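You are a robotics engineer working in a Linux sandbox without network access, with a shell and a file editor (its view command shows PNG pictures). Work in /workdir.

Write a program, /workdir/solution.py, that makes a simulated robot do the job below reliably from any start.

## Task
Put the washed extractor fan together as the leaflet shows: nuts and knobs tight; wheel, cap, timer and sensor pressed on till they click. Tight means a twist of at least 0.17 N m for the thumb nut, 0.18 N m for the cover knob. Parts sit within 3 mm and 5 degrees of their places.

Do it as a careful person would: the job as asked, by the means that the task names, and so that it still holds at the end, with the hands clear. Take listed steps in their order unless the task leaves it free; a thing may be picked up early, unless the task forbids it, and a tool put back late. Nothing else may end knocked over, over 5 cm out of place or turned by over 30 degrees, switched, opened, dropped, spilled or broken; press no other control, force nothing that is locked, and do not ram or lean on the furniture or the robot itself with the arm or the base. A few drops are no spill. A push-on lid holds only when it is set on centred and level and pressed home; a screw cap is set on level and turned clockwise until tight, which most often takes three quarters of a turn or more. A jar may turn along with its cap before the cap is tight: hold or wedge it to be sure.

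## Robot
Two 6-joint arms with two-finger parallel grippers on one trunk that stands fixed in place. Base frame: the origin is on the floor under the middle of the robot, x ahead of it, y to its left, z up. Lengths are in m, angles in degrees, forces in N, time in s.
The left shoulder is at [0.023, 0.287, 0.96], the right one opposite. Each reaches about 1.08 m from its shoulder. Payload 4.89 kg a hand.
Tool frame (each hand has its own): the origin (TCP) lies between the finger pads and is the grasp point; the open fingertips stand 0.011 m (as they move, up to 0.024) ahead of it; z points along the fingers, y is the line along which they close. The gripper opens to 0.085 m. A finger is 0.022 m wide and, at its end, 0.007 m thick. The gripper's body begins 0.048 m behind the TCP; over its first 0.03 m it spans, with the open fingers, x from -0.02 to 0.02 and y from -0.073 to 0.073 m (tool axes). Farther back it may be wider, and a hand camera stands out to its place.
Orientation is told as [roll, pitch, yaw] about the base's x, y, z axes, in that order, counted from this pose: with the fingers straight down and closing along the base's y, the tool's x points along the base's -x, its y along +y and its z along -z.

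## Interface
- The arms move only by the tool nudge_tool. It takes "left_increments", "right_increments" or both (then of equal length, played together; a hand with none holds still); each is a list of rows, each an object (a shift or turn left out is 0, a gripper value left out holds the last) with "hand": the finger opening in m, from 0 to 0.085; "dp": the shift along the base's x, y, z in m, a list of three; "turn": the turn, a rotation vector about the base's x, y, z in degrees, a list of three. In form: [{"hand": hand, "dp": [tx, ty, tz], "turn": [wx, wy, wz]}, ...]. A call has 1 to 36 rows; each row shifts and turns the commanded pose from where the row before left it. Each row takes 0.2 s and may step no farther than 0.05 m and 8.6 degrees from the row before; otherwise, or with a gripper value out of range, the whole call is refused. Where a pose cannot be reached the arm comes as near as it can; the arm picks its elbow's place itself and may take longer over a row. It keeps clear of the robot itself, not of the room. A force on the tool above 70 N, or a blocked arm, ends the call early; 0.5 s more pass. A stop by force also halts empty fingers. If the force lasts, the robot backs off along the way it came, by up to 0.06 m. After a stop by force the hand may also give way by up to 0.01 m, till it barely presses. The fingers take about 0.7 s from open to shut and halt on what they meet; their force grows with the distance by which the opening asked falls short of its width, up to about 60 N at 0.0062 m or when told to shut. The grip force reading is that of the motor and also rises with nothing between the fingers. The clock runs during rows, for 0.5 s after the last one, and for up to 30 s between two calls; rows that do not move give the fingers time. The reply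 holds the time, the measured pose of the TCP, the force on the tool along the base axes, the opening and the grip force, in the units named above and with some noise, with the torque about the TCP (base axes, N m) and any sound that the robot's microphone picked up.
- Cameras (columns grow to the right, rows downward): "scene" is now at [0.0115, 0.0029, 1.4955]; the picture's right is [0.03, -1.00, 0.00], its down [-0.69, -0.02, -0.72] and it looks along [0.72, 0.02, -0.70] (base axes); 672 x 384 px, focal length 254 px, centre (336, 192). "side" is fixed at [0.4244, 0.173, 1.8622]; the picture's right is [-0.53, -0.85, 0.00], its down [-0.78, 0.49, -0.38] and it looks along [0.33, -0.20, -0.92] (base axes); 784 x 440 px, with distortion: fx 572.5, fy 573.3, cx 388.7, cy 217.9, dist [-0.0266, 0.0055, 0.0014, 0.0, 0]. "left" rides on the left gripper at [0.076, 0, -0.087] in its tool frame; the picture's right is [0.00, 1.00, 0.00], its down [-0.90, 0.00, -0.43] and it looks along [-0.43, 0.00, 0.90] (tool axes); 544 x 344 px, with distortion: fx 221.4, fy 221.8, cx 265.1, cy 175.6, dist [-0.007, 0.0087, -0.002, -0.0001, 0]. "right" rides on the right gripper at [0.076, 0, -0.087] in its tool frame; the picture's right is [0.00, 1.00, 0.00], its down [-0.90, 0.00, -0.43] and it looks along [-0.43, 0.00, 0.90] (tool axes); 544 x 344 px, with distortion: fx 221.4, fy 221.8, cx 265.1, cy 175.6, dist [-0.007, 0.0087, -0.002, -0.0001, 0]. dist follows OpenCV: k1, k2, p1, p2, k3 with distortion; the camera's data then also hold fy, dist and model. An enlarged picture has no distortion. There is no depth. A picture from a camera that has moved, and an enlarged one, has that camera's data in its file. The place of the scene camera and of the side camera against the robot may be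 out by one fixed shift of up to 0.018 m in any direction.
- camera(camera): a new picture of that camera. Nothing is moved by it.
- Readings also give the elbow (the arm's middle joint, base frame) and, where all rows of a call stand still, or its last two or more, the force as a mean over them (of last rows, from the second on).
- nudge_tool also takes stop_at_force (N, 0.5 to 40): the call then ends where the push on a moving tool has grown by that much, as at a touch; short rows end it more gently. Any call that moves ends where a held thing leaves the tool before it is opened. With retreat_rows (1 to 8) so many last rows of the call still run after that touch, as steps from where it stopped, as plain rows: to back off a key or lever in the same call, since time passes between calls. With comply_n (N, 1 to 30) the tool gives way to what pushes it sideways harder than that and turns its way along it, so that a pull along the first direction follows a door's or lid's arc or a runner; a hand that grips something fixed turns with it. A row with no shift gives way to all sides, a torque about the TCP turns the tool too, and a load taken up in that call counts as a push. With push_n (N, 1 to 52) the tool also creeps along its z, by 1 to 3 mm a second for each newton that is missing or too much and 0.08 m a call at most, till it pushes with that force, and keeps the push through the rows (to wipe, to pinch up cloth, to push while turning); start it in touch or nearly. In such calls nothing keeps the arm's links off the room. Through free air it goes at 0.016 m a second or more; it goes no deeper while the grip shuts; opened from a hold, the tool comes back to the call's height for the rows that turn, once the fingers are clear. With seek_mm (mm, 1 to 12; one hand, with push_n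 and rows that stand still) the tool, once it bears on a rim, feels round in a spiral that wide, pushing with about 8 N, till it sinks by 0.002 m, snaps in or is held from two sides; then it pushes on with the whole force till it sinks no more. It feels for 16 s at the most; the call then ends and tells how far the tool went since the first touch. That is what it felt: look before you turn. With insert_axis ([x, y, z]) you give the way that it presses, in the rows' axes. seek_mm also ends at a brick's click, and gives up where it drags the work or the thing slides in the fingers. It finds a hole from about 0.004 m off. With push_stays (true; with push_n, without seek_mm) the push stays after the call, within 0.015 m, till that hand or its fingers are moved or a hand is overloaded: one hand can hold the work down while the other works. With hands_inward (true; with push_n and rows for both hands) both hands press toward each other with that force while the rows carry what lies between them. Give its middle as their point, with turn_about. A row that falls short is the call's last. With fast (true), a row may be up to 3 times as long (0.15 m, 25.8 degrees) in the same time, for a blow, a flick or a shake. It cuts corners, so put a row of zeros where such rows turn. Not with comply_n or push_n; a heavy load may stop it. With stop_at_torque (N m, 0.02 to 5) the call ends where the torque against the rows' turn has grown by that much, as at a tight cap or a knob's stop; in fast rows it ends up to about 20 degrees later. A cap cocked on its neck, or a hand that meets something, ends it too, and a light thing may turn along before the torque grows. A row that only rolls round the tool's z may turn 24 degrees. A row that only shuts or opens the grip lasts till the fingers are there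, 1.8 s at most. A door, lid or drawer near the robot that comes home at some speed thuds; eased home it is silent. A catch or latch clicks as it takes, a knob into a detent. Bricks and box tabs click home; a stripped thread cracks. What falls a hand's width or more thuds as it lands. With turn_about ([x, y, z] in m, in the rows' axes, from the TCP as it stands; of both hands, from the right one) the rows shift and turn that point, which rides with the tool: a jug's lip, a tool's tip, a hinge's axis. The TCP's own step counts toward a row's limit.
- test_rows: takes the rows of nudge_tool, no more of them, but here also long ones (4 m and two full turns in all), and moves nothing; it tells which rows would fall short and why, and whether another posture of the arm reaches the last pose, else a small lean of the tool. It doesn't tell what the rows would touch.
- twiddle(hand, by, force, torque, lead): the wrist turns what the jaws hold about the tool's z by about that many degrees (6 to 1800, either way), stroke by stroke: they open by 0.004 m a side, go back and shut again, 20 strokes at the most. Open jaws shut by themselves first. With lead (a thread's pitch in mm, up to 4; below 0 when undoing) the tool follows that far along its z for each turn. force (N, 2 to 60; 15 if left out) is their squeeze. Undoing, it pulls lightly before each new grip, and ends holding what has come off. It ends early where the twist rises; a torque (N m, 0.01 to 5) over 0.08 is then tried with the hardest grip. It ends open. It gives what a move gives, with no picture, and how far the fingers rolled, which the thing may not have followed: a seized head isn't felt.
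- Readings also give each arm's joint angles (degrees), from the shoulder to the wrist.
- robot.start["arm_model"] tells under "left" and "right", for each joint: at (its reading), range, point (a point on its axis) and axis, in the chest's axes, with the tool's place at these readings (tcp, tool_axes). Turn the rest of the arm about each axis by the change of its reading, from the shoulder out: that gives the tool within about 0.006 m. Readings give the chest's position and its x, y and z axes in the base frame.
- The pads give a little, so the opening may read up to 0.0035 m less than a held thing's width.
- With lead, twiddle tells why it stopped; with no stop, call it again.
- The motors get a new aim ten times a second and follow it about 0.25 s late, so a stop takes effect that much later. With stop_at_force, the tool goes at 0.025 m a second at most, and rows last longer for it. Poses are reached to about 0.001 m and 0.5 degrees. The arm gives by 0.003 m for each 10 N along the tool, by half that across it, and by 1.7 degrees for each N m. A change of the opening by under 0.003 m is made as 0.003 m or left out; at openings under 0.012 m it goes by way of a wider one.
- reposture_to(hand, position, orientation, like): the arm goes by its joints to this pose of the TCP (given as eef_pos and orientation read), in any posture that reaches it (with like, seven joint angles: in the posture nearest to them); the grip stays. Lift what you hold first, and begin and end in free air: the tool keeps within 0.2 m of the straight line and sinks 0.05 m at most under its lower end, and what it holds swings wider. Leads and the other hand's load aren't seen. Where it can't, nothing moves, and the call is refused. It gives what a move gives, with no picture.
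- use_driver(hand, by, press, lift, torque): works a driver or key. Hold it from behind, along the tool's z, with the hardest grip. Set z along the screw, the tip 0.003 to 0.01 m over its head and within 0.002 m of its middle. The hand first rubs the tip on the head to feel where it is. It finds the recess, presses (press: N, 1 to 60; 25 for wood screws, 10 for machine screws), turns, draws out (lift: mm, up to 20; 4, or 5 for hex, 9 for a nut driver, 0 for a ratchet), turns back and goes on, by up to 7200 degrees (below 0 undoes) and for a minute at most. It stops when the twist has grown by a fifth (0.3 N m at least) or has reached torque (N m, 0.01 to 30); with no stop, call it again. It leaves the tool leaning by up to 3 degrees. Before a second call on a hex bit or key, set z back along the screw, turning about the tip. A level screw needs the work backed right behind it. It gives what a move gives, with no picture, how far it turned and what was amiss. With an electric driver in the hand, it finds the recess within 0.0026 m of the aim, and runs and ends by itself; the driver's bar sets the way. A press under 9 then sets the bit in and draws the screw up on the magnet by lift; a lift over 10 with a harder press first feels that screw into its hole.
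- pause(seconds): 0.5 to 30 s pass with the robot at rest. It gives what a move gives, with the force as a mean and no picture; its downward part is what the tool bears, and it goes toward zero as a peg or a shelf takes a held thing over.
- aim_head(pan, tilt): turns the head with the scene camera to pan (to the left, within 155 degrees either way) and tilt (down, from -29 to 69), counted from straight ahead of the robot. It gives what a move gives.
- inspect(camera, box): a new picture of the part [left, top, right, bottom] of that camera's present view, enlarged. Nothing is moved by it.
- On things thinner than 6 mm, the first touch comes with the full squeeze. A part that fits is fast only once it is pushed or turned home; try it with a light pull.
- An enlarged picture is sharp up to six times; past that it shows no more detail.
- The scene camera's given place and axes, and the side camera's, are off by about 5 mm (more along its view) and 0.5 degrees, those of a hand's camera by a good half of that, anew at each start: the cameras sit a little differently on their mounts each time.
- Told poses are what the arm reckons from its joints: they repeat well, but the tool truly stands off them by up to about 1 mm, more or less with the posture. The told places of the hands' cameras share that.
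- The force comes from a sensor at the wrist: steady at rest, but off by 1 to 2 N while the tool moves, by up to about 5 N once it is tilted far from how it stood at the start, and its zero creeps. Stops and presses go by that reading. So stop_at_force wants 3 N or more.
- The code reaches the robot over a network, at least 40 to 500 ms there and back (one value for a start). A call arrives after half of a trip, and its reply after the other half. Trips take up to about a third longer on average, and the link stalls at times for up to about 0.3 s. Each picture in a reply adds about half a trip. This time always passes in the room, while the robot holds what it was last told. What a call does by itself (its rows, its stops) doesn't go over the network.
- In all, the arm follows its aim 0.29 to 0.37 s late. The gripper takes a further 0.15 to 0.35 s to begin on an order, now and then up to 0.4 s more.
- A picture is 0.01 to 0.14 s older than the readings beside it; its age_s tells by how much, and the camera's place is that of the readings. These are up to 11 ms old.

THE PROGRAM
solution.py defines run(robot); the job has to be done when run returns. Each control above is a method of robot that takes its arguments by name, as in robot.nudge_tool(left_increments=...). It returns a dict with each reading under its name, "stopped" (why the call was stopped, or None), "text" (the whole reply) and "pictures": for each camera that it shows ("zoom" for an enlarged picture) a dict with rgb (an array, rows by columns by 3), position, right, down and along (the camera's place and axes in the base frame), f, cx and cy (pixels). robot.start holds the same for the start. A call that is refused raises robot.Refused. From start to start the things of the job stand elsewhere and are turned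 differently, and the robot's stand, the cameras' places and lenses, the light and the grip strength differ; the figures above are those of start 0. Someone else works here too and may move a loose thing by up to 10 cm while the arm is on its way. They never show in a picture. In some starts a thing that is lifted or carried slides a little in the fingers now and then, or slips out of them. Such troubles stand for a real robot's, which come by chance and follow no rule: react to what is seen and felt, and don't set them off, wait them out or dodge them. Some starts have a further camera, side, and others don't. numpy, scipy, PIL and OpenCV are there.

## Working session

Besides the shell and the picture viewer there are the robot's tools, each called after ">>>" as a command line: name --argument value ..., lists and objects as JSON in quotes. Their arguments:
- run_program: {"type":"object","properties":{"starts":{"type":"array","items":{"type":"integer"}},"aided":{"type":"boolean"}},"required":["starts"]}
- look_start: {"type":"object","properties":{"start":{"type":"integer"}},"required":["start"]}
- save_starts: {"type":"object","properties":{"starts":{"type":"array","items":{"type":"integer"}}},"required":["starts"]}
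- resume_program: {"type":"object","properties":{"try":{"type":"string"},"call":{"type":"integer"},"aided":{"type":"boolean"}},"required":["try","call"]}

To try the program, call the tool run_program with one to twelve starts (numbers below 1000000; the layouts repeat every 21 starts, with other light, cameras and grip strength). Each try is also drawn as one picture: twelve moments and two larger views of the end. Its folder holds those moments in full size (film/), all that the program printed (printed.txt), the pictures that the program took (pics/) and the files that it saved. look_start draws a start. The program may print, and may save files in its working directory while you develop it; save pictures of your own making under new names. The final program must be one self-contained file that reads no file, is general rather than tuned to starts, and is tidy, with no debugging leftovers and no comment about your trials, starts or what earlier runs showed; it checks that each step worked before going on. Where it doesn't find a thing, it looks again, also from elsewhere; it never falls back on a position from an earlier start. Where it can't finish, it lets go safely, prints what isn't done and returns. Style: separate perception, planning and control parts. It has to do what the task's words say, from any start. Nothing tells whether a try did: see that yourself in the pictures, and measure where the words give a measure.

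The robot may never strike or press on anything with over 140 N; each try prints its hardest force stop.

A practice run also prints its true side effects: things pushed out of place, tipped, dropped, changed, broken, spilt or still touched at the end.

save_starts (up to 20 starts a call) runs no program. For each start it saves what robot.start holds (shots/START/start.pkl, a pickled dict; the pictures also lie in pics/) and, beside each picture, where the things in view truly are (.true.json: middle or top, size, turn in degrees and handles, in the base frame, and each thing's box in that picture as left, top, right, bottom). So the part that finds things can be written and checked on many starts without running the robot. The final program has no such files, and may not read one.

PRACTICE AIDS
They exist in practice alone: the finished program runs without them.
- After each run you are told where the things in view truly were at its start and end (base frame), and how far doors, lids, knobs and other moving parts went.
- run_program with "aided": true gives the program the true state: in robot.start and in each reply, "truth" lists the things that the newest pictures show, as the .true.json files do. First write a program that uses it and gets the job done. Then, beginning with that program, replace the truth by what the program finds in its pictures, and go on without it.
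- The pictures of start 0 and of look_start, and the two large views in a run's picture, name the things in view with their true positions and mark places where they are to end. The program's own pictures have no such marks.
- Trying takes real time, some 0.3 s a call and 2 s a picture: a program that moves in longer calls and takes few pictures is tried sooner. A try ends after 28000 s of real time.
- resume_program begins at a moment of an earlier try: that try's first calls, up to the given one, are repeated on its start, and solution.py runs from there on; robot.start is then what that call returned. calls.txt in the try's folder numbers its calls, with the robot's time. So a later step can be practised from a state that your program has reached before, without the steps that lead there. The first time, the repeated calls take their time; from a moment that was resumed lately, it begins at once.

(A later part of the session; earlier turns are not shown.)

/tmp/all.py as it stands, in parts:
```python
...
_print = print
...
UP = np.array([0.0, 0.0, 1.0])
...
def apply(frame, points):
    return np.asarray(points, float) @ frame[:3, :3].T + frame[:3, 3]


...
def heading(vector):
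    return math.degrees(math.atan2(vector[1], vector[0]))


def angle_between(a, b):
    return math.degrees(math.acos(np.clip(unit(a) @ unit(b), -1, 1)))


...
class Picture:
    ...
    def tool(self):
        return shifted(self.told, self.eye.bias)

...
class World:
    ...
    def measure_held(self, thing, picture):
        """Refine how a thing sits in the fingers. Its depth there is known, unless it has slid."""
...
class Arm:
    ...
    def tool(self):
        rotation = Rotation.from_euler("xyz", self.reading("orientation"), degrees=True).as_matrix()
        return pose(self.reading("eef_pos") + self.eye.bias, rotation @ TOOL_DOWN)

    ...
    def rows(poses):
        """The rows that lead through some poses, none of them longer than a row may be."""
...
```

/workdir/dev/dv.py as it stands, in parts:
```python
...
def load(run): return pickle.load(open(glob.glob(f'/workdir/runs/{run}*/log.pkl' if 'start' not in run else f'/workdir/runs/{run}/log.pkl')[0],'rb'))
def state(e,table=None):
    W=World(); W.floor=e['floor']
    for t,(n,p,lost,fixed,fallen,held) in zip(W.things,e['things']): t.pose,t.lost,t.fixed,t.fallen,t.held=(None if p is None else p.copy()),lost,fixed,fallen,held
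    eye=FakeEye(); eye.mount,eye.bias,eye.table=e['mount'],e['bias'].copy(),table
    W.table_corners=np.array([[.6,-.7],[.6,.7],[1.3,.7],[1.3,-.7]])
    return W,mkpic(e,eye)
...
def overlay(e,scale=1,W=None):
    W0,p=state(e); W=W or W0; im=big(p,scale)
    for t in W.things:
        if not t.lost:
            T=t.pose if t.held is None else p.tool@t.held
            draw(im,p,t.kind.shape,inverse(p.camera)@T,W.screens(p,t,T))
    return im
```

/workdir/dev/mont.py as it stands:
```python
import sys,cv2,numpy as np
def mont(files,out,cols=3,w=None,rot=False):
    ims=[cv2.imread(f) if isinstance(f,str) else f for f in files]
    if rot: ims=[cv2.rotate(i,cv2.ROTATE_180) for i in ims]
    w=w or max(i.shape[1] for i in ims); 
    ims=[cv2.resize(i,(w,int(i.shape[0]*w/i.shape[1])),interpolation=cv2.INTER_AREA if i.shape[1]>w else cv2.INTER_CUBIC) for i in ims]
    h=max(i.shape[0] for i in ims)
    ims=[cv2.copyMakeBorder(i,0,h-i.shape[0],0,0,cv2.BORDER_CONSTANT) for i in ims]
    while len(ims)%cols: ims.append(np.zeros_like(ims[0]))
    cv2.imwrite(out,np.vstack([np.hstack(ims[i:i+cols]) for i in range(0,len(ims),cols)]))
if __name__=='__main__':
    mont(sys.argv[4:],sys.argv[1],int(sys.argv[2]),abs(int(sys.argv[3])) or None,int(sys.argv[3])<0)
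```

```bash
cd /workdir/dev; cat > e2.py <<'EOF'
from dv import *
import dv,re; dv.TRACE=1
L=load('032_start15'); rows=[]
for i in (27,28,39):
    W,p=state(L[i]); th=W.things[10]; W.measure_held(th,p); rows.append(overlay(L[i],W=W))
    dv._print([(t['centre'],t['yaw'],t['tilt']) for t in L[i]['truth'] if 'motor' in t['name']], apply(p.tool@th.held,th.kind.shape.middle), heading((p.tool@th.held)[:3,0]),angle_between((p.tool@th.held)[:3,2],UP))
L=load('032_start25')
rows+=[overlay(L[i]) for i in (57,58,59)]
cv2.imwrite('/tmp/a.png',np.vstack([np.hstack(rows[:3]),np.hstack(rows[3:])]))
dv._print([(n,np.round(p[:3,3],3)) for n,p,*_ in L[62]['things'] if n in('leaflet','sensor','base plate')])
EOF
python e2.py; sed -n 1,60p mc.py
```

```text
[([0.865, -0.084, 0.834], -95.0, 0)] [ 0.865 -0.084  0.835] 89.96985298196904 0.7957000843438977
[([0.865, -0.084, 0.831], -101.0, 1)] [ 0.865 -0.084  0.831] 90.67154787246042 0.3878499638742604
[([0.865, -0.083, 0.835], -90.0, 0)] [ 0.865 -0.083  0.835] 89.98524271759393 0.40002104903323404
[('base plate', array([0.815, 0.05 , 0.764])), ('leaflet', array([ 1.169, -0.004,  0.74 ])), ('sensor', array([1.039, 0.033, 0.749]))]
from dv import *
import dv,collections; dv.TRACE=0
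WORLDS=pickle.load(open('/workdir/dev/worlds.pkl','rb')); ARMS=[FArm(h) for h in('left','right')]
def world_at(k,step):
    W=World(); poses,W.table_corners=WORLDS[k]
    for t,p in zip(W.things,poses): t.pose,t.lost=p.copy(),False
    W.plate.fixed=True
    for seat in LEAFLET_STEPS[:step]:
        t=choose(W,seat); t.pose,t.fixed=W.seat_poses(seat)[0],True
    return W,choose(W,LEAFLET_STEPS[step]),LEAFLET_STEPS[step]
def chain(W,th,seat):
    o=''
    for n in range(6):
        tr=Planner(W,ARMS,th).transfer(W.seat_poses(seat))
        if tr is None:
            t0=time.time()
            try: arm,tool,shift=Planner(W,ARMS,th).drag()
            except Setback as e: return o+' FAIL '+str(e)[:14]
            o+=f' DRAG {arm.side[0]}{angle_between(tool[:3,2],-UP):.0f} {shift[:2]} {time.time()-t0:.0f}s'; th.pose=shifted(th.pose,shift); continue
        a,b=th.pose@tr.grasp,tr.goal@tr.grasp
        o+=f' {tr.arm.side[0]}{angle_between(a[:3,2],-UP):.0f}/{angle_between(b[:3,2],-UP):.0f}:{tr.cost:.1f}'+('t' if tr.gap<tr.width+.008 else '')
        th.pose=tr.goal
        if tr.seats: return o
    return o+' FAIL loop'
def free(W,th,P,margin):
    pts=apply(P,outer_points(th.kind.shape)); R=Planner(W,ARMS,th).others
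    return (R.under(pts,margin)<W.floor+MM).all() and W.on_table(pts,0.005).all()
def place(W,th,rng,mode,seat):
    R=Planner(W,ARMS,th).others; m=th.middle; home=W.seat_poses(seat)[0,:3,3]
    for _ in range(200):
        if mode=='move':
            a=rng.uniform(0,6.283); P=shifted(th.pose,rng.uniform(.05,.1)*np.array([np.cos(a),np.sin(a),0])); P=turned_about(P,P[:3,3],rot_z(rng.uniform(-90,90))); margin=0.004
        else:
            c=m+rng.uniform()*(home-m)+rng.normal(size=3)*0.05; c[2]=W.floor; st=th.kind.stances
            down=st[0] if th.kind in (MOTOR,WHEEL,COVER) else st[[0,-1,rng.integers(1,len(st)-1)][rng.choice(3,p=[.3,.2,.5])]]
            P=th.kind.resting(down,rng.uniform(0,360),c); margin=0.001
        pts=apply(P,outer_points(th.kind.shape))
        if (R.under(pts,margin)<W.floor+MM).all() and W.on_table(pts,0.003).all(): return P
if __name__=='__main__':
    mode=sys.argv[1]; t0=time.time(); n=f=0
    for i in (range(int(sys.argv[2]),int(sys.argv[3])) if ',' not in sys.argv[2] else map(int,sys.argv[2].split(','))):
        rng=np.random.default_rng(i); k,step=(i//11,i%11) if mode=='base' else (i%20,rng.integers(11))
        W,th,seat=world_at(k,step)
        if mode!='base':
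            P=place(W,th,rng,mode,seat)
            if P is None: continue
            th.pose=P
        m,dn=th.middle,-th.pose[2,2]; o=chain(W,th,seat); n+=1
        if 'FAIL' in o or 'DRAG' in o or len(sys.argv)>4: f+='FAIL' in o; dv._print(i,k,th.kind.name,m[:2],(m-W.plate.pose[:3,3])[:2],f'{dn:.0f}',o,flush=True)
    dv._print(mode,n,'fails',f,f'{time.time()-t0:.0f}s')
```

View /tmp/a.png

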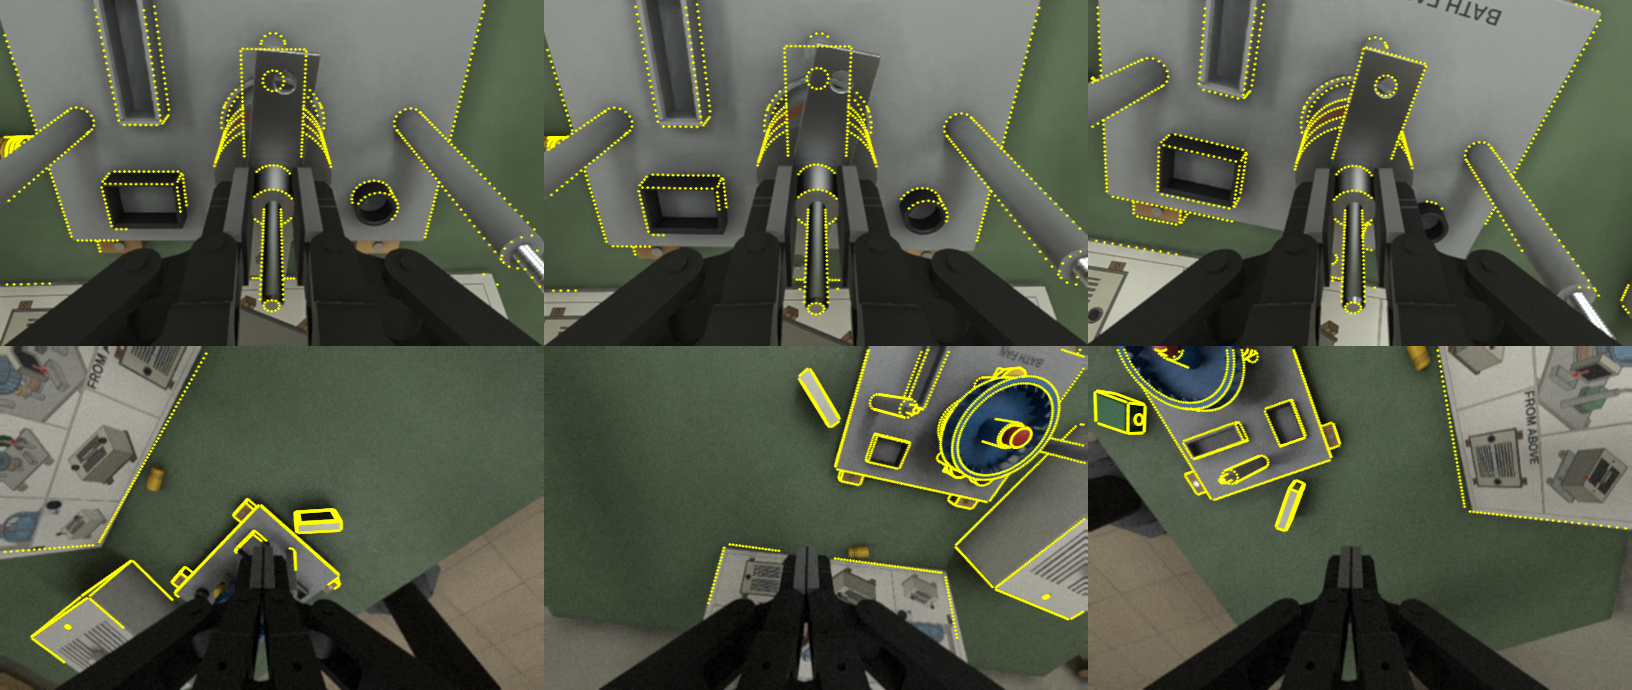

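```bash
cd /workdir/dev; wc -l src/*.py; cat src/40_world.py
```

```text
    25 src/00_head.py
     9 src/01_trace.py
    12 src/02_debug.py
    87 src/10_geometry.py
   172 src/20_shapes.py
   107 src/22_models.py
   153 src/24_kinds.py
   174 src/30_edges.py
   150 src/35_finding.py
    31 src/38_eye.py
   287 src/40_world.py
    71 src/50_reach.py
   102 src/52_relief.py
   322 src/55_plans.py
    97 src/60_arm.py
   134 src/65_hands.py
   249 src/70_skills.py
   116 src/80_job.py
    64 src/99_debug.py
  2362 total


# ======================================================================================
# Perception: what is known of the things on the table
# ======================================================================================

TABLE_HEIGHT = 0.74
TABLE_MIDDLE, TABLE_SPAN = np.array([0.85, 0.0, 0.0]), 0.75
LIKELY, SURE, CERTAIN = 0.45, 0.5, 0.7
FINE_REACHES = (3, 2, 1.3, 0.8, 0.5)


def slid(kind, where, values):
    """A pose shifted on the level by two values in mm and turned about its middle by a third."""
    turned = turned_about(where, apply(where, kind.shape.middle), rot_z(values[2]))
    return shifted(turned, [values[0] * MM, values[1] * MM, 0])


def nudged(kind, where, values):
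    """A pose shifted by three values in mm and turned about its middle by three more, in its own axes."""
    return where @ pose(kind.shape.middle) @ small_pose(values) @ pose(-kind.shape.middle)


def best_fits(results):
    return sorted(results, key=lambda result: -result[0].evidence)


def is_upright(where):
    return where[2, 2] > 0.9


def spun(where, angle):
    """A pose turned about its own z."""
    return where @ pose(rotation=rot_z(angle))


def spins(kind, where):
    """A pose, and for a thing with many flats also those with the flats in between."""
    return [spun(where, angle) for angle in ((0, 10, -10) if kind.period == 30 else (0,))]


def mix_ups(kind, where):
    """The poses that a fit may have missed for this one: spun, slid along its axis, or the other way up."""
    slides = [nudged(kind, where, (0, 0, along, flip, 0, 0)) for along in (-6, -3, 0, 3, 6) for flip in (0, 180)]
    return slides + spins(kind, where)[1:]


def turned_like(kind, where, other):
    """Of the poses in which a thing looks the same as in this one, the nearest to another."""
    angle = heading(where[:3, :3].T @ other[:3, 0])
    return spun(where, angle - wrap(angle, kind.period) if kind.period else angle) if is_upright(where) else where


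class World:
    """The things, their poses, and the ways to bring these up to date from pictures."""

    def __init__(self):
        self.floor = TABLE_HEIGHT
        self.things = [Thing(kind) for kind in INVENTORY]
        self.plate = self.things[0]
        self.table_corners = np.zeros((0, 2))

    def standing(self):
        """The things whose place is known and that no hand holds."""
        return [thing for thing in self.things if thing.pose is not None and thing.held is None]

    def base_of(self, seat):
        return next(thing for thing in self.things if thing.kind is seat.on)

    def seat_poses(self, seat):
        return seat.poses(self.base_of(seat).pose)

    def pose_in_seat(self, thing, seat):
        """The exact pose of a thing that has been found standing in a seat; None if it does not."""
        for home in self.seat_poses(seat):
            off = inverse(home) @ thing.pose
            if (np.hypot(*off[:2, 3]) < 2 * MM and -2 < off[2, 3] / MM < seat.slip
                    and np.linalg.norm(turn_vector(off[:3, :3])) < 9):
                return pose([*home[:2, 3], thing.pose[2, 3]], rot_z(heading(thing.pose[:3, 0])))
        return None

    def on_table(self, points, margin=0.003):
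        sides = ConvexHull(self.table_corners).equations
        return (points[:, :2] @ sides[:, :2].T + sides[:, 2] < -margin).all(1)

    def screens(self, picture, subject, where):
        """Whatever else may hide a thing from a camera."""
        into = inverse(picture.camera)
        sight = unit(apply(into @ where, subject.kind.shape.middle))
        screens = [(picture.gripper, into @ picture.tool, 0.001)]
        for thing in self.things:
            if thing is not subject and not thing.lost:
                seen = into @ (thing.pose if thing.held is None else picture.tool @ thing.held)
                aside = np.linalg.norm(np.cross(apply(seen, thing.kind.shape.middle), sight))
                if aside < thing.kind.shape.radius + subject.kind.shape.radius:
                    screens.append((thing.kind.shape, seen, 0.0 if thing.fixed else 0.001))
        return screens

    def fit(self, thing, pictures, place, spread, reaches):
        """Fit the values from which place makes a thing's pose; gives the fit and that pose."""
        sights = [Sight(picture, thing.kind.shape, lambda values, into=inverse(picture.camera): into @ place(values),
                        self.screens(picture, thing, place(np.zeros(len(spread))))) for picture in pictures]
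        fit, mark = fit_edges(sights, spread, reaches), thing.kind.mark
        if mark and any(lacks_mark(sight, sight.place(fit.values), mark) for sight in sights):
            fit = fit._replace(support=0.0, evidence=-np.inf)
        return fit, place(fit.values)

    def fit_level(self, thing, guesses, picture, reaches):
        """Of some guesses at a resting thing's pose, the one that best fits a picture's edges."""
        spread = (2 * reaches[0], 2 * reaches[0], 10)
        return best_fits(self.fit(thing, [picture], partial(slid, thing.kind, guess), spread, reaches)
                         for guess in guesses)[0]

    def fit_free(self, thing, guesses, pictures, reaches):
        """Fit guesses at a thing's pose to some pictures, leaving it free to lie in any way."""
        spread = (2 * reaches[0],) * 3 + (20,) * 3
        return best_fits(self.fit(thing, pictures, partial(nudged, thing.kind, guess), spread, reaches)
                         for guess in guesses)

    def find(self, thing, paint_maps):
        """Search the unexplained parts of some pictures for a thing."""
        kind, patches = thing.kind, []
        for paint_map in paint_maps:
            for guesses in Search(paint_map, kind, self.floor).find(TABLE_MIDDLE, TABLE_SPAN):
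                if guesses[0].score > LIKELY and self.on_table(guesses[0].pose[None, :3, 3])[0]:
                    patches.append((guesses, paint_map.picture))
        best, reaches = 0.0, np.geomspace(max(4.0, kind.shape.radius / MM / 10), 1.5, 5)
        for guesses, picture in sorted(patches, key=lambda patch: -patch[0][0].score)[:6]:
            poses = [guess.pose for guess in guesses[:4] if guess.score > 0.8 * guesses[0].score]
            fit, where = self.fit_level(thing, poses, picture, reaches)
            merit = fit.support * guesses[0].score * math.sqrt(fit.share)
            if fit.support > SURE and merit > best:
                best, thing.pose, thing.lost = merit, where, False
            trace(3, 'find', kind.name, apply(where, kind.shape.middle)[:2], heading(where[:3, 0]), 'score', guesses[0].score, 'support', fit.support, 'share', fit.share, 'merit', merit)
        trace(1, 'found' if best else 'not found', kind.name, thing.middle if best else '', best)

    def confirm(self, thing, paint_maps):
        """Follow a loose thing in the picture that shows it best; it is lost if it has left its place."""
        views = [(Search(paint_map, thing.kind, thing.floor).slide(thing.pose, 0.008), paint_map.picture)
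                 for paint_map in paint_maps if np.linalg.norm((thing.middle - paint_map.picture.tool[:3, 3])[:2]) < 0.25]
        guess, picture = max(views, key=lambda view: view[0].shown, default=(None, None))
        if guess is None or guess.shown < 0.75:
            return
        fit, where = self.fit_level(thing, [guess.pose], picture, (4, 2.5, 1.5, 1))
        trace(2, 'confirm', thing.kind.name, 'score', guess.score, 'shown', guess.shown, 'support', fit.support, 'share', fit.share, 'moved', (where - thing.pose)[:2, 3] / MM)
        if fit.support > (SURE if guess.score > LIKELY else CERTAIN):
            thing.pose = where
        elif fit.share > 0.3:
            thing.lost = True

    def update(self, pictures):
        """Check the loose things in some wide pictures, and search these for the lost ones."""
        paint_maps = [PaintMap(picture) for picture in pictures]
        for paint_map in paint_maps:
            self._note_table(paint_map)
        for searching in (False, True):
            for thing in self.things:
                if thing.lost != searching or thing.held is not None:
                    continue
                if not thing.fixed and not thing.fallen:
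                    (self.find if searching else self.confirm)(thing, paint_maps)
                for paint_map in [] if thing.lost else paint_maps:
                    paint_map.cover(thing.kind.shape.hulls, thing.pose, thing.kind.paints)

    def _note_table(self, paint_map):
        camera = paint_map.picture.camera
        rays = paint_map.picture.rays(paint_map.table_top) @ camera[:3, :3].T
        rays = rays[rays[:, 2] < -0.5]
        corners = np.vstack([self.table_corners, camera[:2, 3] + rays[:, :2] * (self.floor - camera[2, 3]) / rays[:, 2:]])
        if len(corners) > 3:
            self.table_corners = corners[ConvexHull(corners).vertices]

    def suspects(self, thing, pictures, centre, span, levels):
        """Where some pictures show paint like a fallen thing's that nothing else accounts for.
        Broad faces, and whatever is under the cover, do not account for anything dark."""
        paint_maps = [PaintMap(picture) for picture in pictures]
        closed = any(other.fixed for other in self.things if other.kind is COVER)
        for paint_map, other in product(paint_maps, self.standing()):
            if other is not thing and not other.lost:
                hulls, paints = other.kind.shape.hulls, other.kind.paints
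                paint_map.cover(hulls, other.pose, set(paints) - {"dark"})
                if other.kind is COVER or (closed and other.fixed and other.kind is not KNOB):
                    continue
                small = [hull for hull in hulls if np.ptp(hull, axis=0).max() < 0.12]
                paint_map.cover(small if other.kind is PLATE else hulls, other.pose, paints)
        spots = patch_middles(paint_maps, thing.kind, centre, span, levels, 6)
        trace(1, 'suspects', thing.kind.name, spots.round(3).tolist())
        return spots[self.on_table(spots)]

    def examine(self, thing, pictures, spot, hunch):
        """Find how a thing lies near a spot from close pictures of it; tells whether it is there.
        A hunch, if any, is a pose that it may well have."""
        shape, guesses = thing.kind.shape, []
        if hunch is not None and np.linalg.norm(apply(hunch, shape.middle) - spot) < shape.radius:
            steps = np.arange(-2, 3) * shape.radius / 3.5
            guesses = [shifted(hunch, (x, y, 0)) for x, y in product(steps, steps)]
        levels = np.arange(max(spot[2] - 0.03, self.floor + 0.004), spot[2] + 0.03, 0.003)
        spot = (*self.suspects(thing, pictures, spot, 0.015 + shape.radius, levels), spot)[0]
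        rotations = thing.kind.attitudes + ([] if hunch is None else [hunch[:3, :3]])
        guesses += [pose(spot - UP * depth - rotation @ shape.centroid, rotation)
                    for rotation in rotations for depth in ((0, 0.007, 0.014) if abs(rotation[2, 2]) > 0.9 else (0.003,))]
        guesses = [shifted(guess, UP * max(self.floor - apply(guess, shape.corners)[:, 2].min(), 0)) for guess in guesses]
        coarse = self.fit_free(thing, guesses, pictures, np.geomspace(max(4.0, shape.radius / MM / 4), 2, 4))
        fine = self.fit_free(thing, [where for _, where in coarse[:10]], pictures, FINE_REACHES)
        for _ in range(2):
            fine = best_fits(fine[:1] + self.fit_free(thing, mix_ups(thing.kind, fine[0][1]), pictures, FINE_REACHES[1:]))
        for fit, where in fine[:4]: trace(1, 'examine', thing.kind.name, apply(where, shape.middle), 'down', -where[2, :3], 'low', (apply(where, shape.corners)[:, 2].min() - self.floor) / MM, 'support', fit.support, 'share', fit.share, 'evidence', fit.evidence)
        fit, where = fine[0]
        if thing.kind.reversible and where[2, 2] < 0:
            where = nudged(thing.kind, where, (0, 0, 0, 180, 0, 0))
        thing.lost = fit.support < SURE or fit.share < 0.15
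        if not thing.lost:
            thing.pose, thing.fallen = where, True
        return not thing.lost

    def measure(self, thing, picture, best_view=False):
        """Refine a loose thing's pose from a close picture. Which way a lying thing points is
        settled anew in the best view of it, and in one that belies the pose."""
        fit, where = self.fit_level(thing, spins(thing.kind, thing.pose), picture, FINE_REACHES)
        if not (is_upright(thing.pose) or thing.fallen) and (best_view or fit.support < SURE):
            turns = [slid(thing.kind, thing.pose, (0, 0, angle)) for angle in range(0, 360, 90)]
            fit, where = self.fit_level(thing, turns, picture, FINE_REACHES)
        trace(1, 'measure', thing.kind.name, 'support', fit.support, 'share', fit.share, 'moved', (apply(where, thing.kind.shape.middle) - thing.middle)[:2] / MM, 'turn', heading((where @ inverse(thing.pose))[:3, 0]))
        if fit.support < SURE:
            thing.lost = True
            raise Setback(f"the {thing.kind.name} is not where it was")
        thing.pose = turned_like(thing.kind, where, thing.pose)

    def measure_held(self, thing, picture):
        """Refine how a thing sits in the fingers. Its depth there is known, unless it has slid."""
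        pads = pose([0, 0, 0.016])

        def place(values):
            return picture.tool @ pads @ small_pose(values) @ inverse(pads) @ thing.held

        fit, where = self.fit(thing, [picture], place, (2, 1, 0.3, 0.5, 2, 1), FINE_REACHES)
        free, slipped = self.fit(thing, [picture], place, (5, 1, 5, 0.5, 8, 1), (8, 5) + FINE_REACHES)
        trace(1, 'held', thing.kind.name, fit.values, 'support', fit.support, 'share', fit.share, '| free', free.values, free.support)
        if free.support > fit.support + 0.1 or (abs(free.values[2]) > 1.5 and free.support > fit.support):
            fit, where = free, slipped
        if fit.support < SURE:
            raise Setback(f"the {thing.kind.name} has shifted in the fingers")
        thing.held = inverse(picture.tool) @ where

    def measure_seated(self, thing, seat, picture):
        """Measure the height and yaw of a thing in its seat, where it can hardly lie off sideways;
        tells whether it stands straight there."""
        home = self.seat_poses(seat)[0, 2, 3]
        guesses = [shifted(guess, UP * (home + height * MM - guess[2, 3]))
                   for guess in spins(thing.kind, thing.pose) for height in np.arange(0, seat.slip, 3)]
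        fit, where = best_fits(self.fit(thing, [picture], partial(nudged, thing.kind, guess), (0.4, 0.4, 4, 1.5, 1.5, 8),
                                        FINE_REACHES) for guess in guesses)[0]
        trace(1, 'seated', thing.kind.name, fit.values, 'height', (where[2, 3] - home) / MM, 'support', fit.support, 'share', fit.share)
        if fit.support < SURE or angle_between(where[:3, 2], UP) > 4:
            return False
        thing.pose = pose([*thing.pose[:2, 3], where[2, 3]], rot_z(heading(where[:3, 0])))
        return True

    def align(self, picture, subject):
        """Correct a hand's bias from how the other fixed things show in its picture. The cover has too much play."""
        into = inverse(picture.camera)
        sights = [Sight(picture, thing.kind.shape, lambda v, at=thing.pose: into @ shifted(at, np.r_[v * MM, 0]),
                        self.screens(picture, thing, thing.pose))
                  for thing in self.things if thing.fixed and thing is not subject and thing.kind is not COVER]
        fit = fit_edges(sights, (1, 1), (2, 1.3, 0.8, 0.5))
        trace(1, 'align', fit.values, 'support', fit.support, 'evidence', fit.evidence, 'bias', picture.eye.bias / MM)
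        if fit.evidence > 10:
            picture.eye.bias[:2] -= fit.values * MM

    def calibrate(self, eye, pictures, reaches):
        """Fit a camera's mount to its pictures of the plate. The first camera settles where the
        plate is; what a later fit finds different is the bias of that hand."""
        def place(picture, values):
            return inverse(picture.camera @ small_pose(values[:6])) @ slid(PLATE, self.plate.pose, values[6:])

        sights = [Sight(picture, PLATE.shape, partial(place, picture),
                        self.screens(picture, self.plate, self.plate.pose)) for picture in pictures]
        fit = fit_edges(sights, (4, 4, 4, 0.6, 0.6, 0.6, 6, 6, 2), reaches)
        trace(1, 'calibrate', fit.values, 'support', fit.support)
        if fit.support < SURE:
            self.plate.lost = True
            raise Setback("the base plate does not show as it should")
        eye.mount = eye.mount @ small_pose(fit.values[:6])
        if self.plate.fixed:
            eye.bias[:2] -= fit.values[6:8] * MM
        self.plate.pose = slid(PLATE, self.plate.pose, fit.values[6:] * ((0, 0, 1) if self.plate.fixed else 1))
        self.plate.fixed = True
```

```bash
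cd /workdir/dev; cat src/55_plans.py
```

```text
# ======================================================================================
# Planning: grasps, transfers and flights
# ======================================================================================

STEP, CARRY_STEP, TURN_STEP = 0.04, 0.03, 8.0
BULGES = (0, 0.2, -0.2, 0.4, -0.4, 0.6, -0.6)
FINGER_PLAY, TIGHT_PLAY, TIGHT_COST = 5 * MM, 2 * MM, 2.0
PITCHES = (0, 10, -10, 20, -20, 30, -30, 45, -45, 60, -60)
SEAT_TILT, TABLE_TILT = 21, 61
OFFSETS = ((0, 5, -5), (0, 4, -4, 8, -8))
HEADROOM, ASTRAY = 0.015, 0.1
DETOUR_COST, WORST_COST = 3.0, 25.0
MOST_HOVER = 13 * MM
DRAG_LENGTHS = (0.02, 0.04, 0.07)

Grasps = namedtuple("Grasps", "widths costs tools")
Transfer = namedtuple("Transfer", "cost arm width grasp goal seats gap", defaults=[None] * 6)
Transfer.__doc__ = """grasp is the tool's pose in the thing's frame, and gap the opening to come with;
seats tells whether the goal is the thing's seat."""


def grasps(kind, where, offsets=(0,)):
    """The ways to take a thing as it lies, with the fingers closing about level, in its own frame.
    offsets tell by how many mm the middle of the pads may lie beside the thing's."""
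    floor, half, found = apply(where, kind.shape.corners)[:, 2].min(), FINGER_WIDTH / 2, []
    slopes = np.abs([where[2, :3] @ hold.across for hold in kind.grips])
    for hold, slope in zip(kind.grips, slopes):
        if slope > np.clip(slopes.min() + 0.01, 0.15, 0.6):
            continue
        across, at = where[:3, :3] @ hold.across, apply(where, hold.at)
        between_pads = inverse(where) @ pose(at, swing(across * (1, 1, 0), across))
        lowest = max(floor + LEAST_ROOM + slope * open_gap(hold.width) / 2 - at[2],
                     hold.lowest - hold.at[2] if is_upright(where) else -0.01)
        for side, pitch, offset in product((90, -90), PITCHES, offsets):
            rotation = tool_rotation(heading(across) + side, pitch)
            pad = UP * (lowest + half * (abs(rotation[2, 0]) + abs(rotation[2, 2])))
            pad += np.cross(rotation[:, 1], UP) * offset * MM
            tool = pose(pad - (tip_reach(hold.width) - half) * rotation[:, 2], rotation)
            found.append((hold.width, hold.cost + 5 * slope + 0.4 * abs(offset), between_pads @ tool))
    return Grasps(*map(np.array, zip(*found))) if found else Grasps(np.zeros(0), np.zeros(0), np.zeros((0, 4, 4)))


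def touches(thing, floor):
    """Poses of the shut fingers with their tips on top of a thing, and what each costs."""
    own, centre = Relief(floor, [thing]), apply(thing.pose, thing.kind.shape.centroid)
    spots = centre + np.array([(x, y, 0) for x, y in product((0, 1, -1), repeat=2)]) * thing.kind.shape.radius / 4
    spots[:, 2] = own.under(spots, 0.006)
    tools, costs = [], []
    for spot, yaw, pitch in product(spots[spots[:, 2] > spots[0, 2] - MM], range(0, 360, 15), PITCHES[:9]):
        rotation = tool_rotation(yaw, pitch)
        for edge in ([-np.sign(rotation[2, 0])] if pitch else (0, 0.6, -0.6)):
            tools.append(pose(spot - rotation @ (edge * FINGER_WIDTH / 2, 0, tip_reach(0)), rotation))
            costs.append(abs(edge) + np.linalg.norm((spot - centre)[:2]) / 0.004)
    return np.array(tools), np.array(costs)


def usable(holds, costs):
    """The grasps that can be taken at all, with their costs, which are told by arm, place and grasp."""
    able = np.isfinite(costs).any((0, 1))
    return Grasps(*(part[able] for part in holds)), costs[..., able]


def hover(tools, gap, floor):
    """How far poses of the tool have to be raised for its fingers to stay off a floor."""
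    lowest = (tools[..., 2, :3] @ gripper_shape(round(gap / MM)).corners.T).min(-1) + tools[..., 2, 3]
    return floor + 1.5 * MM - lowest


def open_gap(width, play=FINGER_PLAY):
    return width + 2 * play


class Planner:
    """Plans among the things as they stand now; subject is the one that is to be moved."""

    def __init__(self, world, arms, subject=None):
        self.world, self.arms, self.subject = world, arms, subject

    @cached_property
    def relief(self):
        return Relief(self.world.floor, self.world.standing())

    @cached_property
    def others(self):
        return Relief(self.world.floor, [thing for thing in self.world.standing() if thing is not self.subject])

    @cached_property
    def loose(self):
        return Relief(self.world.floor, [t for t in self.world.standing() if t.kind.grips and not t.fixed])

    @staticmethod
    def pose_costs(relief, arm, tools, gap, easy_tilt):
        """How awkward each of a stack of tool poses is; infinite where it cannot be taken."""
        posture, tilt = arm.linkage.posture(tools), np.degrees(np.arccos(np.clip(-tools[:, 2, 2], -1, 1)))
        able = np.flatnonzero((posture.slack > 0.003) & (np.abs(posture.roll) < ROLL_LIMIT) & (tilt < TABLE_TILT))
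        room = np.zeros(len(tools))
        if len(able):
            _, first, alike = np.unique(tools[able].round(4) + 0.0, axis=0, return_index=True, return_inverse=True)
            distinct = tools[able[first]]
            room[able] = relief.hand_room(distinct, arm.linkage.posture(distinct), gap)[alike.ravel()]
        cost = (3 * (tilt / easy_tilt) ** 1.5 + np.clip(AMPLE_ROOM - room, 0, None) / MM
                + np.clip(1 - posture.slack / 0.04, 0, None) ** 2 + 0.4 * (posture.roll / 180) ** 2)
        return np.where(room >= LEAST_ROOM - 1e-6, cost, np.inf)

    def grasp_costs(self, relief, places, holds, easy_tilt, most_hover=0.0, play=FINGER_PLAY):
        """The costs by arm, place of the thing and grasp. A thing may be let go a little above
        the table where the fingers would be in the way."""
        costs = np.full((len(self.arms), len(places), len(holds.widths)), np.inf)
        for (index, arm), width in product(enumerate(self.arms), np.unique(holds.widths)):
            tools = (places[:, None] @ holds.tools[holds.widths == width]).reshape(-1, 4, 4)
            lift = np.clip(hover(tools, open_gap(width, play), self.world.floor), 0, most_hover)
            tools[:, 2, 3] += lift
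            found = self.pose_costs(relief, arm, tools, open_gap(width, play), easy_tilt) + np.sqrt(lift / MM)
            costs[index][:, holds.widths == width] = found.reshape(len(places), -1)
        return costs + holds.costs / 2

    def pick_costs(self, holds):
        """The costs of taking the thing where it lies, with the usual opening and with a tight one."""
        return np.array([self.grasp_costs(self.relief, self.subject.pose[None], holds, TABLE_TILT, play=play) + cost
                         for play, cost in ((FINGER_PLAY, 0), (TIGHT_PLAY, TIGHT_COST))])

    def _cheapest(self, costs, holds, goals, seats):
        if not np.isfinite(costs).any():
            return Transfer(np.inf)
        arm, goal, hold = np.unravel_index(np.argmin(costs), costs.shape)
        return Transfer(costs[arm, goal, hold], self.arms[arm], holds.widths[hold], holds.tools[hold], goals[goal], seats)

    def free_spots(self, near, count=16):
        """Roomy spots on the table, some way apart, the nearer ones first."""
        grid = np.mgrid[0.5:1.0:0.01, -0.5:0.5:0.01].reshape(2, -1).T
        spots = np.c_[grid, np.full(len(grid), self.world.floor)]
        radius = self.subject.kind.shape.radius
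        spots = spots[self.world.on_table(spots, radius + 0.02)]
        roomy = np.array([self.others.under(spots, radius + more) < self.world.floor + MM for more in (0.02, 0.04, 0.06)])
        merit = 0.1 * roomy.sum(0) + 0.2 * self.world.on_table(spots, 0.08) - np.linalg.norm((spots - near)[:, :2], axis=1)
        merit[~roomy[0]] = -np.inf
        chosen = []
        while len(chosen) < count and np.isfinite(merit).any():
            chosen.append(spots[np.argmax(merit)])
            merit[np.linalg.norm(spots - chosen[-1], axis=1) < 0.07] = -np.inf
        return chosen

    def _stop_overs(self, holds, picks, down, seat_poses):
        """Transfers to free spots where the thing rests this way down and from where it can go on:
        to its seat if it is upright there, else to rest a quarter turn nearer to upright."""
        kind, upright = self.subject.kind, down[2] < -0.5
        holds, picks = usable(holds, picks)
        onward = grasps(kind, kind.resting(down, 0, np.zeros(3)), OFFSETS[0] if upright else (0,))
        if upright:
            onward, seating = usable(onward, self.grasp_costs(self.others, seat_poses, onward, SEAT_TILT))
        for spot in self.free_spots((self.subject.middle + seat_poses[0, :3, 3]) / 2):
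            stops, nexts = (np.array([kind.resting(rest, yaw, spot) for yaw in range(0, 360, 15)])
                            for rest in (down, kind.stances[int(down[2] > 0.5)]))
            there = picks + self.grasp_costs(self.others, stops, holds, TABLE_TILT, MOST_HOVER)
            if np.isfinite(there).any():
                last = seating if upright else self.grasp_costs(self.others, nexts, onward, TABLE_TILT, MOST_HOVER)
                on = self.grasp_costs(self.others, stops, onward, TABLE_TILT) + last.min(1, keepdims=True)
                way = np.linalg.norm(spot - self.subject.middle) + np.linalg.norm(spot - seat_poses[0, :3, 3])
                way += 0.5 * (not self.world.on_table(spot[None], 0.08)[0])
                yield self._cheapest(there + on.min((0, 2), initial=np.inf)[:, None] + DETOUR_COST + way, holds, stops, False)

    def transfer(self, seat_poses):
        """The next move of the thing: into its seat, or to the table on its way there; None if there is none."""
        thing = self.subject
        for offsets in OFFSETS:
            holds = grasps(thing.kind, thing.pose, offsets)
            picks = self.pick_costs(holds).min(0)
            if np.isfinite(picks).any():
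                break
        else:
            return None
        costs = picks + self.grasp_costs(self.others, seat_poses, holds, SEAT_TILT)
        best = self._cheapest(costs, holds, seat_poses, True)
        for down in thing.kind.stances:
            if best.cost > (DETOUR_COST if down[2] < -0.5 else WORST_COST):
                best = min([best, *self._stop_overs(holds, picks, down, seat_poses)], key=lambda plan: plan.cost)
        if not np.isfinite(best.cost):
            return None
        usual, tight = self.pick_costs(Grasps(np.array([best.width]), 0, best.grasp[None]))[:, self.arms.index(best.arm)]
        return best._replace(gap=open_gap(best.width, TIGHT_PLAY if tight < usual else FINGER_PLAY))

    def _slides(self):
        """Level shifts that take the thing past nothing, those that leave it easiest to grasp first.
        A round thing on its side follows best along its axis."""
        thing, parts = self.subject, np.linspace(0, 1, 17)[:, None, None]
        points, holds = apply(thing.pose, outer_points(thing.kind.shape)), grasps(thing.kind, thing.pose)
        rolls, options = thing.kind.period < 90 and abs(thing.pose[2, 2]) < 0.5, []
        for angle, length in product(range(0, 360, 15), DRAG_LENGTHS):
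            shift = rot_z(angle)[:, 0] * length
            way = points + parts * shift
            blocked = (self.others.under(way, 0.001) > way[..., 2] + 0.003).sum(1)
            if blocked.max() <= blocked[0] and not blocked[-1] and self.world.on_table(way[-1], 0.03).all():
                pick = self.grasp_costs(self.others, shifted(thing.pose, shift)[None], holds, TABLE_TILT)
                near = [(self.others.under(way[-1], more) > thing.floor + 0.003).any() for more in (0.01, 0.02, 0.03)]
                across = np.linalg.norm(np.cross(unit(shift), thing.pose[:3, 2]))
                options.append((pick.min(initial=WORST_COST) + sum(near) + length / 0.03 + 4 * rolls * across, shift))
        return [shift for _, shift in sorted(options, key=lambda option: option[0])]

    def drag(self):
        """An arm, its pose on top of the thing, and the shift by which to draw that to a better place."""
        tools, costs = touches(self.subject, self.world.floor)
        starts = [costs + self.pose_costs(self.others, arm, tools, 0, SEAT_TILT) for arm in self.arms]
        for shift in self._slides():
            totals = np.array(starts)
            for total, arm in zip(totals, self.arms):
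                for part in np.linspace(1, 0, round(np.linalg.norm(shift) / 0.01), endpoint=False):
                    able = np.isfinite(total)
                    total[able] += 0.1 * self.pose_costs(self.others, arm, pose(part * shift) @ tools[able], 0, SEAT_TILT)
            if np.isfinite(totals).any():
                arm, tool = np.unravel_index(np.argmin(totals), totals.shape)
                return self.arms[arm], tools[tool], shift
        raise Setback(f"there is no way to get at the {self.subject.kind.name}")

    def way_down(self, arm):
        """Where on the table an arm can best put down what it holds."""
        thing, options = self.subject, []
        downs = [-thing.pose[2, :3], *thing.kind.stances[:2]]
        for spot, down in product(self.free_spots(arm.tool[:3, 3]), downs):
            stops = np.array([thing.kind.resting(down, yaw, spot) for yaw in range(0, 360, 15)])
            tools = stops @ inverse(thing.held)
            tools[:, 2, 3] += np.maximum(hover(tools, open_gap(arm.gap), self.world.floor), 0)
            costs = self.pose_costs(self.others, arm, tools, open_gap(arm.gap), TABLE_TILT)
            options.append((costs.min() + np.linalg.norm(spot - arm.tool[:3, 3]), stops[np.argmin(costs)]))
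        cost, stop = min(options, key=lambda option: option[0], default=(np.inf, None))
        if not np.isfinite(cost):
            raise Setback(f"there is no room to put the {thing.kind.name} down")
        return stop

    def lookout(self, spot, height):
        """A place so high over a spot, or higher where the hand needs that to stay above things."""
        return np.r_[spot[:2], max(spot[2] + height, self.relief.under(spot, 0.05) + 0.04)]

    def upright_tool(self, position, gap, yaws, arms=None):
        """The best arm and pose for working straight down at a place, at one of these yaws."""
        options = []
        for arm in arms or self.arms:
            tools = arm.linkage.leaned([pose(position, tool_rotation(yaw)) for yaw in yaws], 0.004)
            costs = self.pose_costs(self.others, arm, tools, gap, SEAT_TILT)
            options.append((costs.min(), arm, tools[np.argmin(costs)]))
        cost, arm, tool = min(options, key=lambda option: option[0])
        if not np.isfinite(cost):
            raise Setback("there is no room for the hand")
        return arm, tool

    def sweep(self, position, gap):
        """The best arm for turning something at a place, and the yaws from and to which it is free to."""
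        options = []
        for arm in self.arms:
            yaws = arm.linkage.posture(pose(position, TOOL_DOWN)).bearing - np.arange(-160, 161, 5)
            costs = self.pose_costs(self.others, arm, np.array([pose(position, tool_rotation(y)) for y in yaws]), gap, SEAT_TILT)
            ends = np.flatnonzero(np.diff(np.r_[0, np.isfinite(costs), 0])).reshape(-1, 2)
            options += [(costs[a:b].min() + 20 / (b - a), arm, yaws[a], yaws[b - 1]) for a, b in ends if b - a > 12]
        if not options:
            raise Setback("there is no room to turn the hand")
        return min(options, key=lambda option: option[0])[1:]

    def _raised(self, linkage, across, points, slack, climb, astray):
        """Poses raised till some points of the hand pass above everything, also above loose things
        that have strayed so far. From one pose to the next they climb by so much at most."""
        apart = np.abs(np.subtract.outer(*[np.arange(len(across))] * 2))
        for _ in range(3):
            tools = linkage.leaned(across, slack)
            at = carried(tools, points)
            tops = np.maximum(self.relief.under(at, 0.02), self.loose.under(at, astray))
            above = np.minimum((at[..., 2] - tops).min(1), self.relief.wrist_above(linkage.posture(tools)))
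            wanted = across[:, 2, 3] + np.maximum(HEADROOM - above, 0)
            across[:, 2, 3] = (wanted - climb * np.maximum(apart - 1, 0)).max(1)
        return across

    @staticmethod
    def _joined(linkage, start, across, end, slack):
        """A whole way, up to the poses across and down from them; with the number of the first one that is up."""
        up, down = (linkage.between(a, b, 0.02, TURN_STEP) for a, b in ((start, across[0]), (across[-1], end)))
        return [start, *linkage.leaned(np.vstack([up[1:], across, across[-1:], down[:-1]]), slack), end], len(up) - 1

    def flight(self, arm, end, gaps):
        """The way of an empty hand to a pose, well above everything."""
        linkage, start = arm.linkage, arm.tool
        points = np.vstack([hand_points(round(gap / MM))[0] for gap in gaps])
        slack = linkage.slack_for(start, end)
        across = self._raised(linkage, linkage.between(start, end, STEP, TURN_STEP), points, slack, 0.02, ASTRAY)
        return self._joined(linkage, start, across, end, slack)

    def _lanes(self, arm, end, load):
        """Level runs that end in a pose and just pass things; the first one is that pose alone."""
        lanes = [end[None]]
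        for angle in range(0, 360, 30):
            tools = np.array([shifted(end, rot_z(angle)[:, 0] * far) for far in np.arange(0, 0.125, 0.005)])
            posture = arm.linkage.posture(tools)
            at = carried(tools, np.vstack([load, hand_points(round(arm.gap / MM))[0]]))
            room = np.minimum(self.relief.room(at).min(1), (at[..., 2] - self.loose.under(at, 0.03)).min(1))
            clear = np.cumprod((np.minimum(room, self.relief.wrist_above(posture)) > AMPLE_ROOM) & (posture.slack > 0.002)).sum()
            if clear > 8:
                lanes.append(tools[:clear:3][::-1])
        return lanes

    def _fall_risk(self, poses, load):
        """A measure of the harm that it would do to lose a load anywhere along some poses."""
        at = carried(np.array(poses), load)
        middles = at.mean(1)
        near_edge = ~self.world.on_table(middles, 0.04 + self.subject.kind.shape.radius)
        harm = (0.15 + ((at[..., 2].min(1) - self.world.floor) / 0.1) ** 2 * (1 + near_edge) + 0.3 * near_edge
                + 5 * (self.relief.under(middles, 0.02) - self.world.floor))
        return harm[1:] @ np.maximum(np.linalg.norm(np.diff(middles, axis=0), axis=1) / STEP, 1)

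    def carry(self, arm, end):
        """The way of a hand that holds the thing to a pose: low, and round things rather than over them."""
        linkage, start, ways = arm.linkage, arm.tool, []
        load = apply(self.subject.held, outer_points(self.subject.kind.shape))
        points, slack = np.vstack([hand_points(round(arm.gap / MM))[0], load]), linkage.slack_for(start, end)
        for lane, bulge in product(self._lanes(arm, end, load), BULGES):
            across = linkage.between(start, lane[0], CARRY_STEP / math.hypot(1, 2.5 * bulge), TURN_STEP)
            aside = bulge * np.cross(lane[0, :3, 3] - start[:3, 3], UP)
            across[:, :3, 3] += np.sin(np.linspace(0, np.pi, len(across)))[:, None] * aside
            across[1:-1, 2, 3] = across[:, 2, 3].min()
            across = self._raised(linkage, across, points, slack, 2 * CARRY_STEP, 0.03)
            lean = np.linalg.norm((linkage.leaned(across, slack) - across)[:, :3, 2], axis=1).max()
            poses = [*self._joined(linkage, start, across, lane[0], slack)[0], *lane]
            ways.append((self._fall_risk(poses, load) + 100 * lean, poses))
        return min(ways, key=lambda way: way[0])[1]
```

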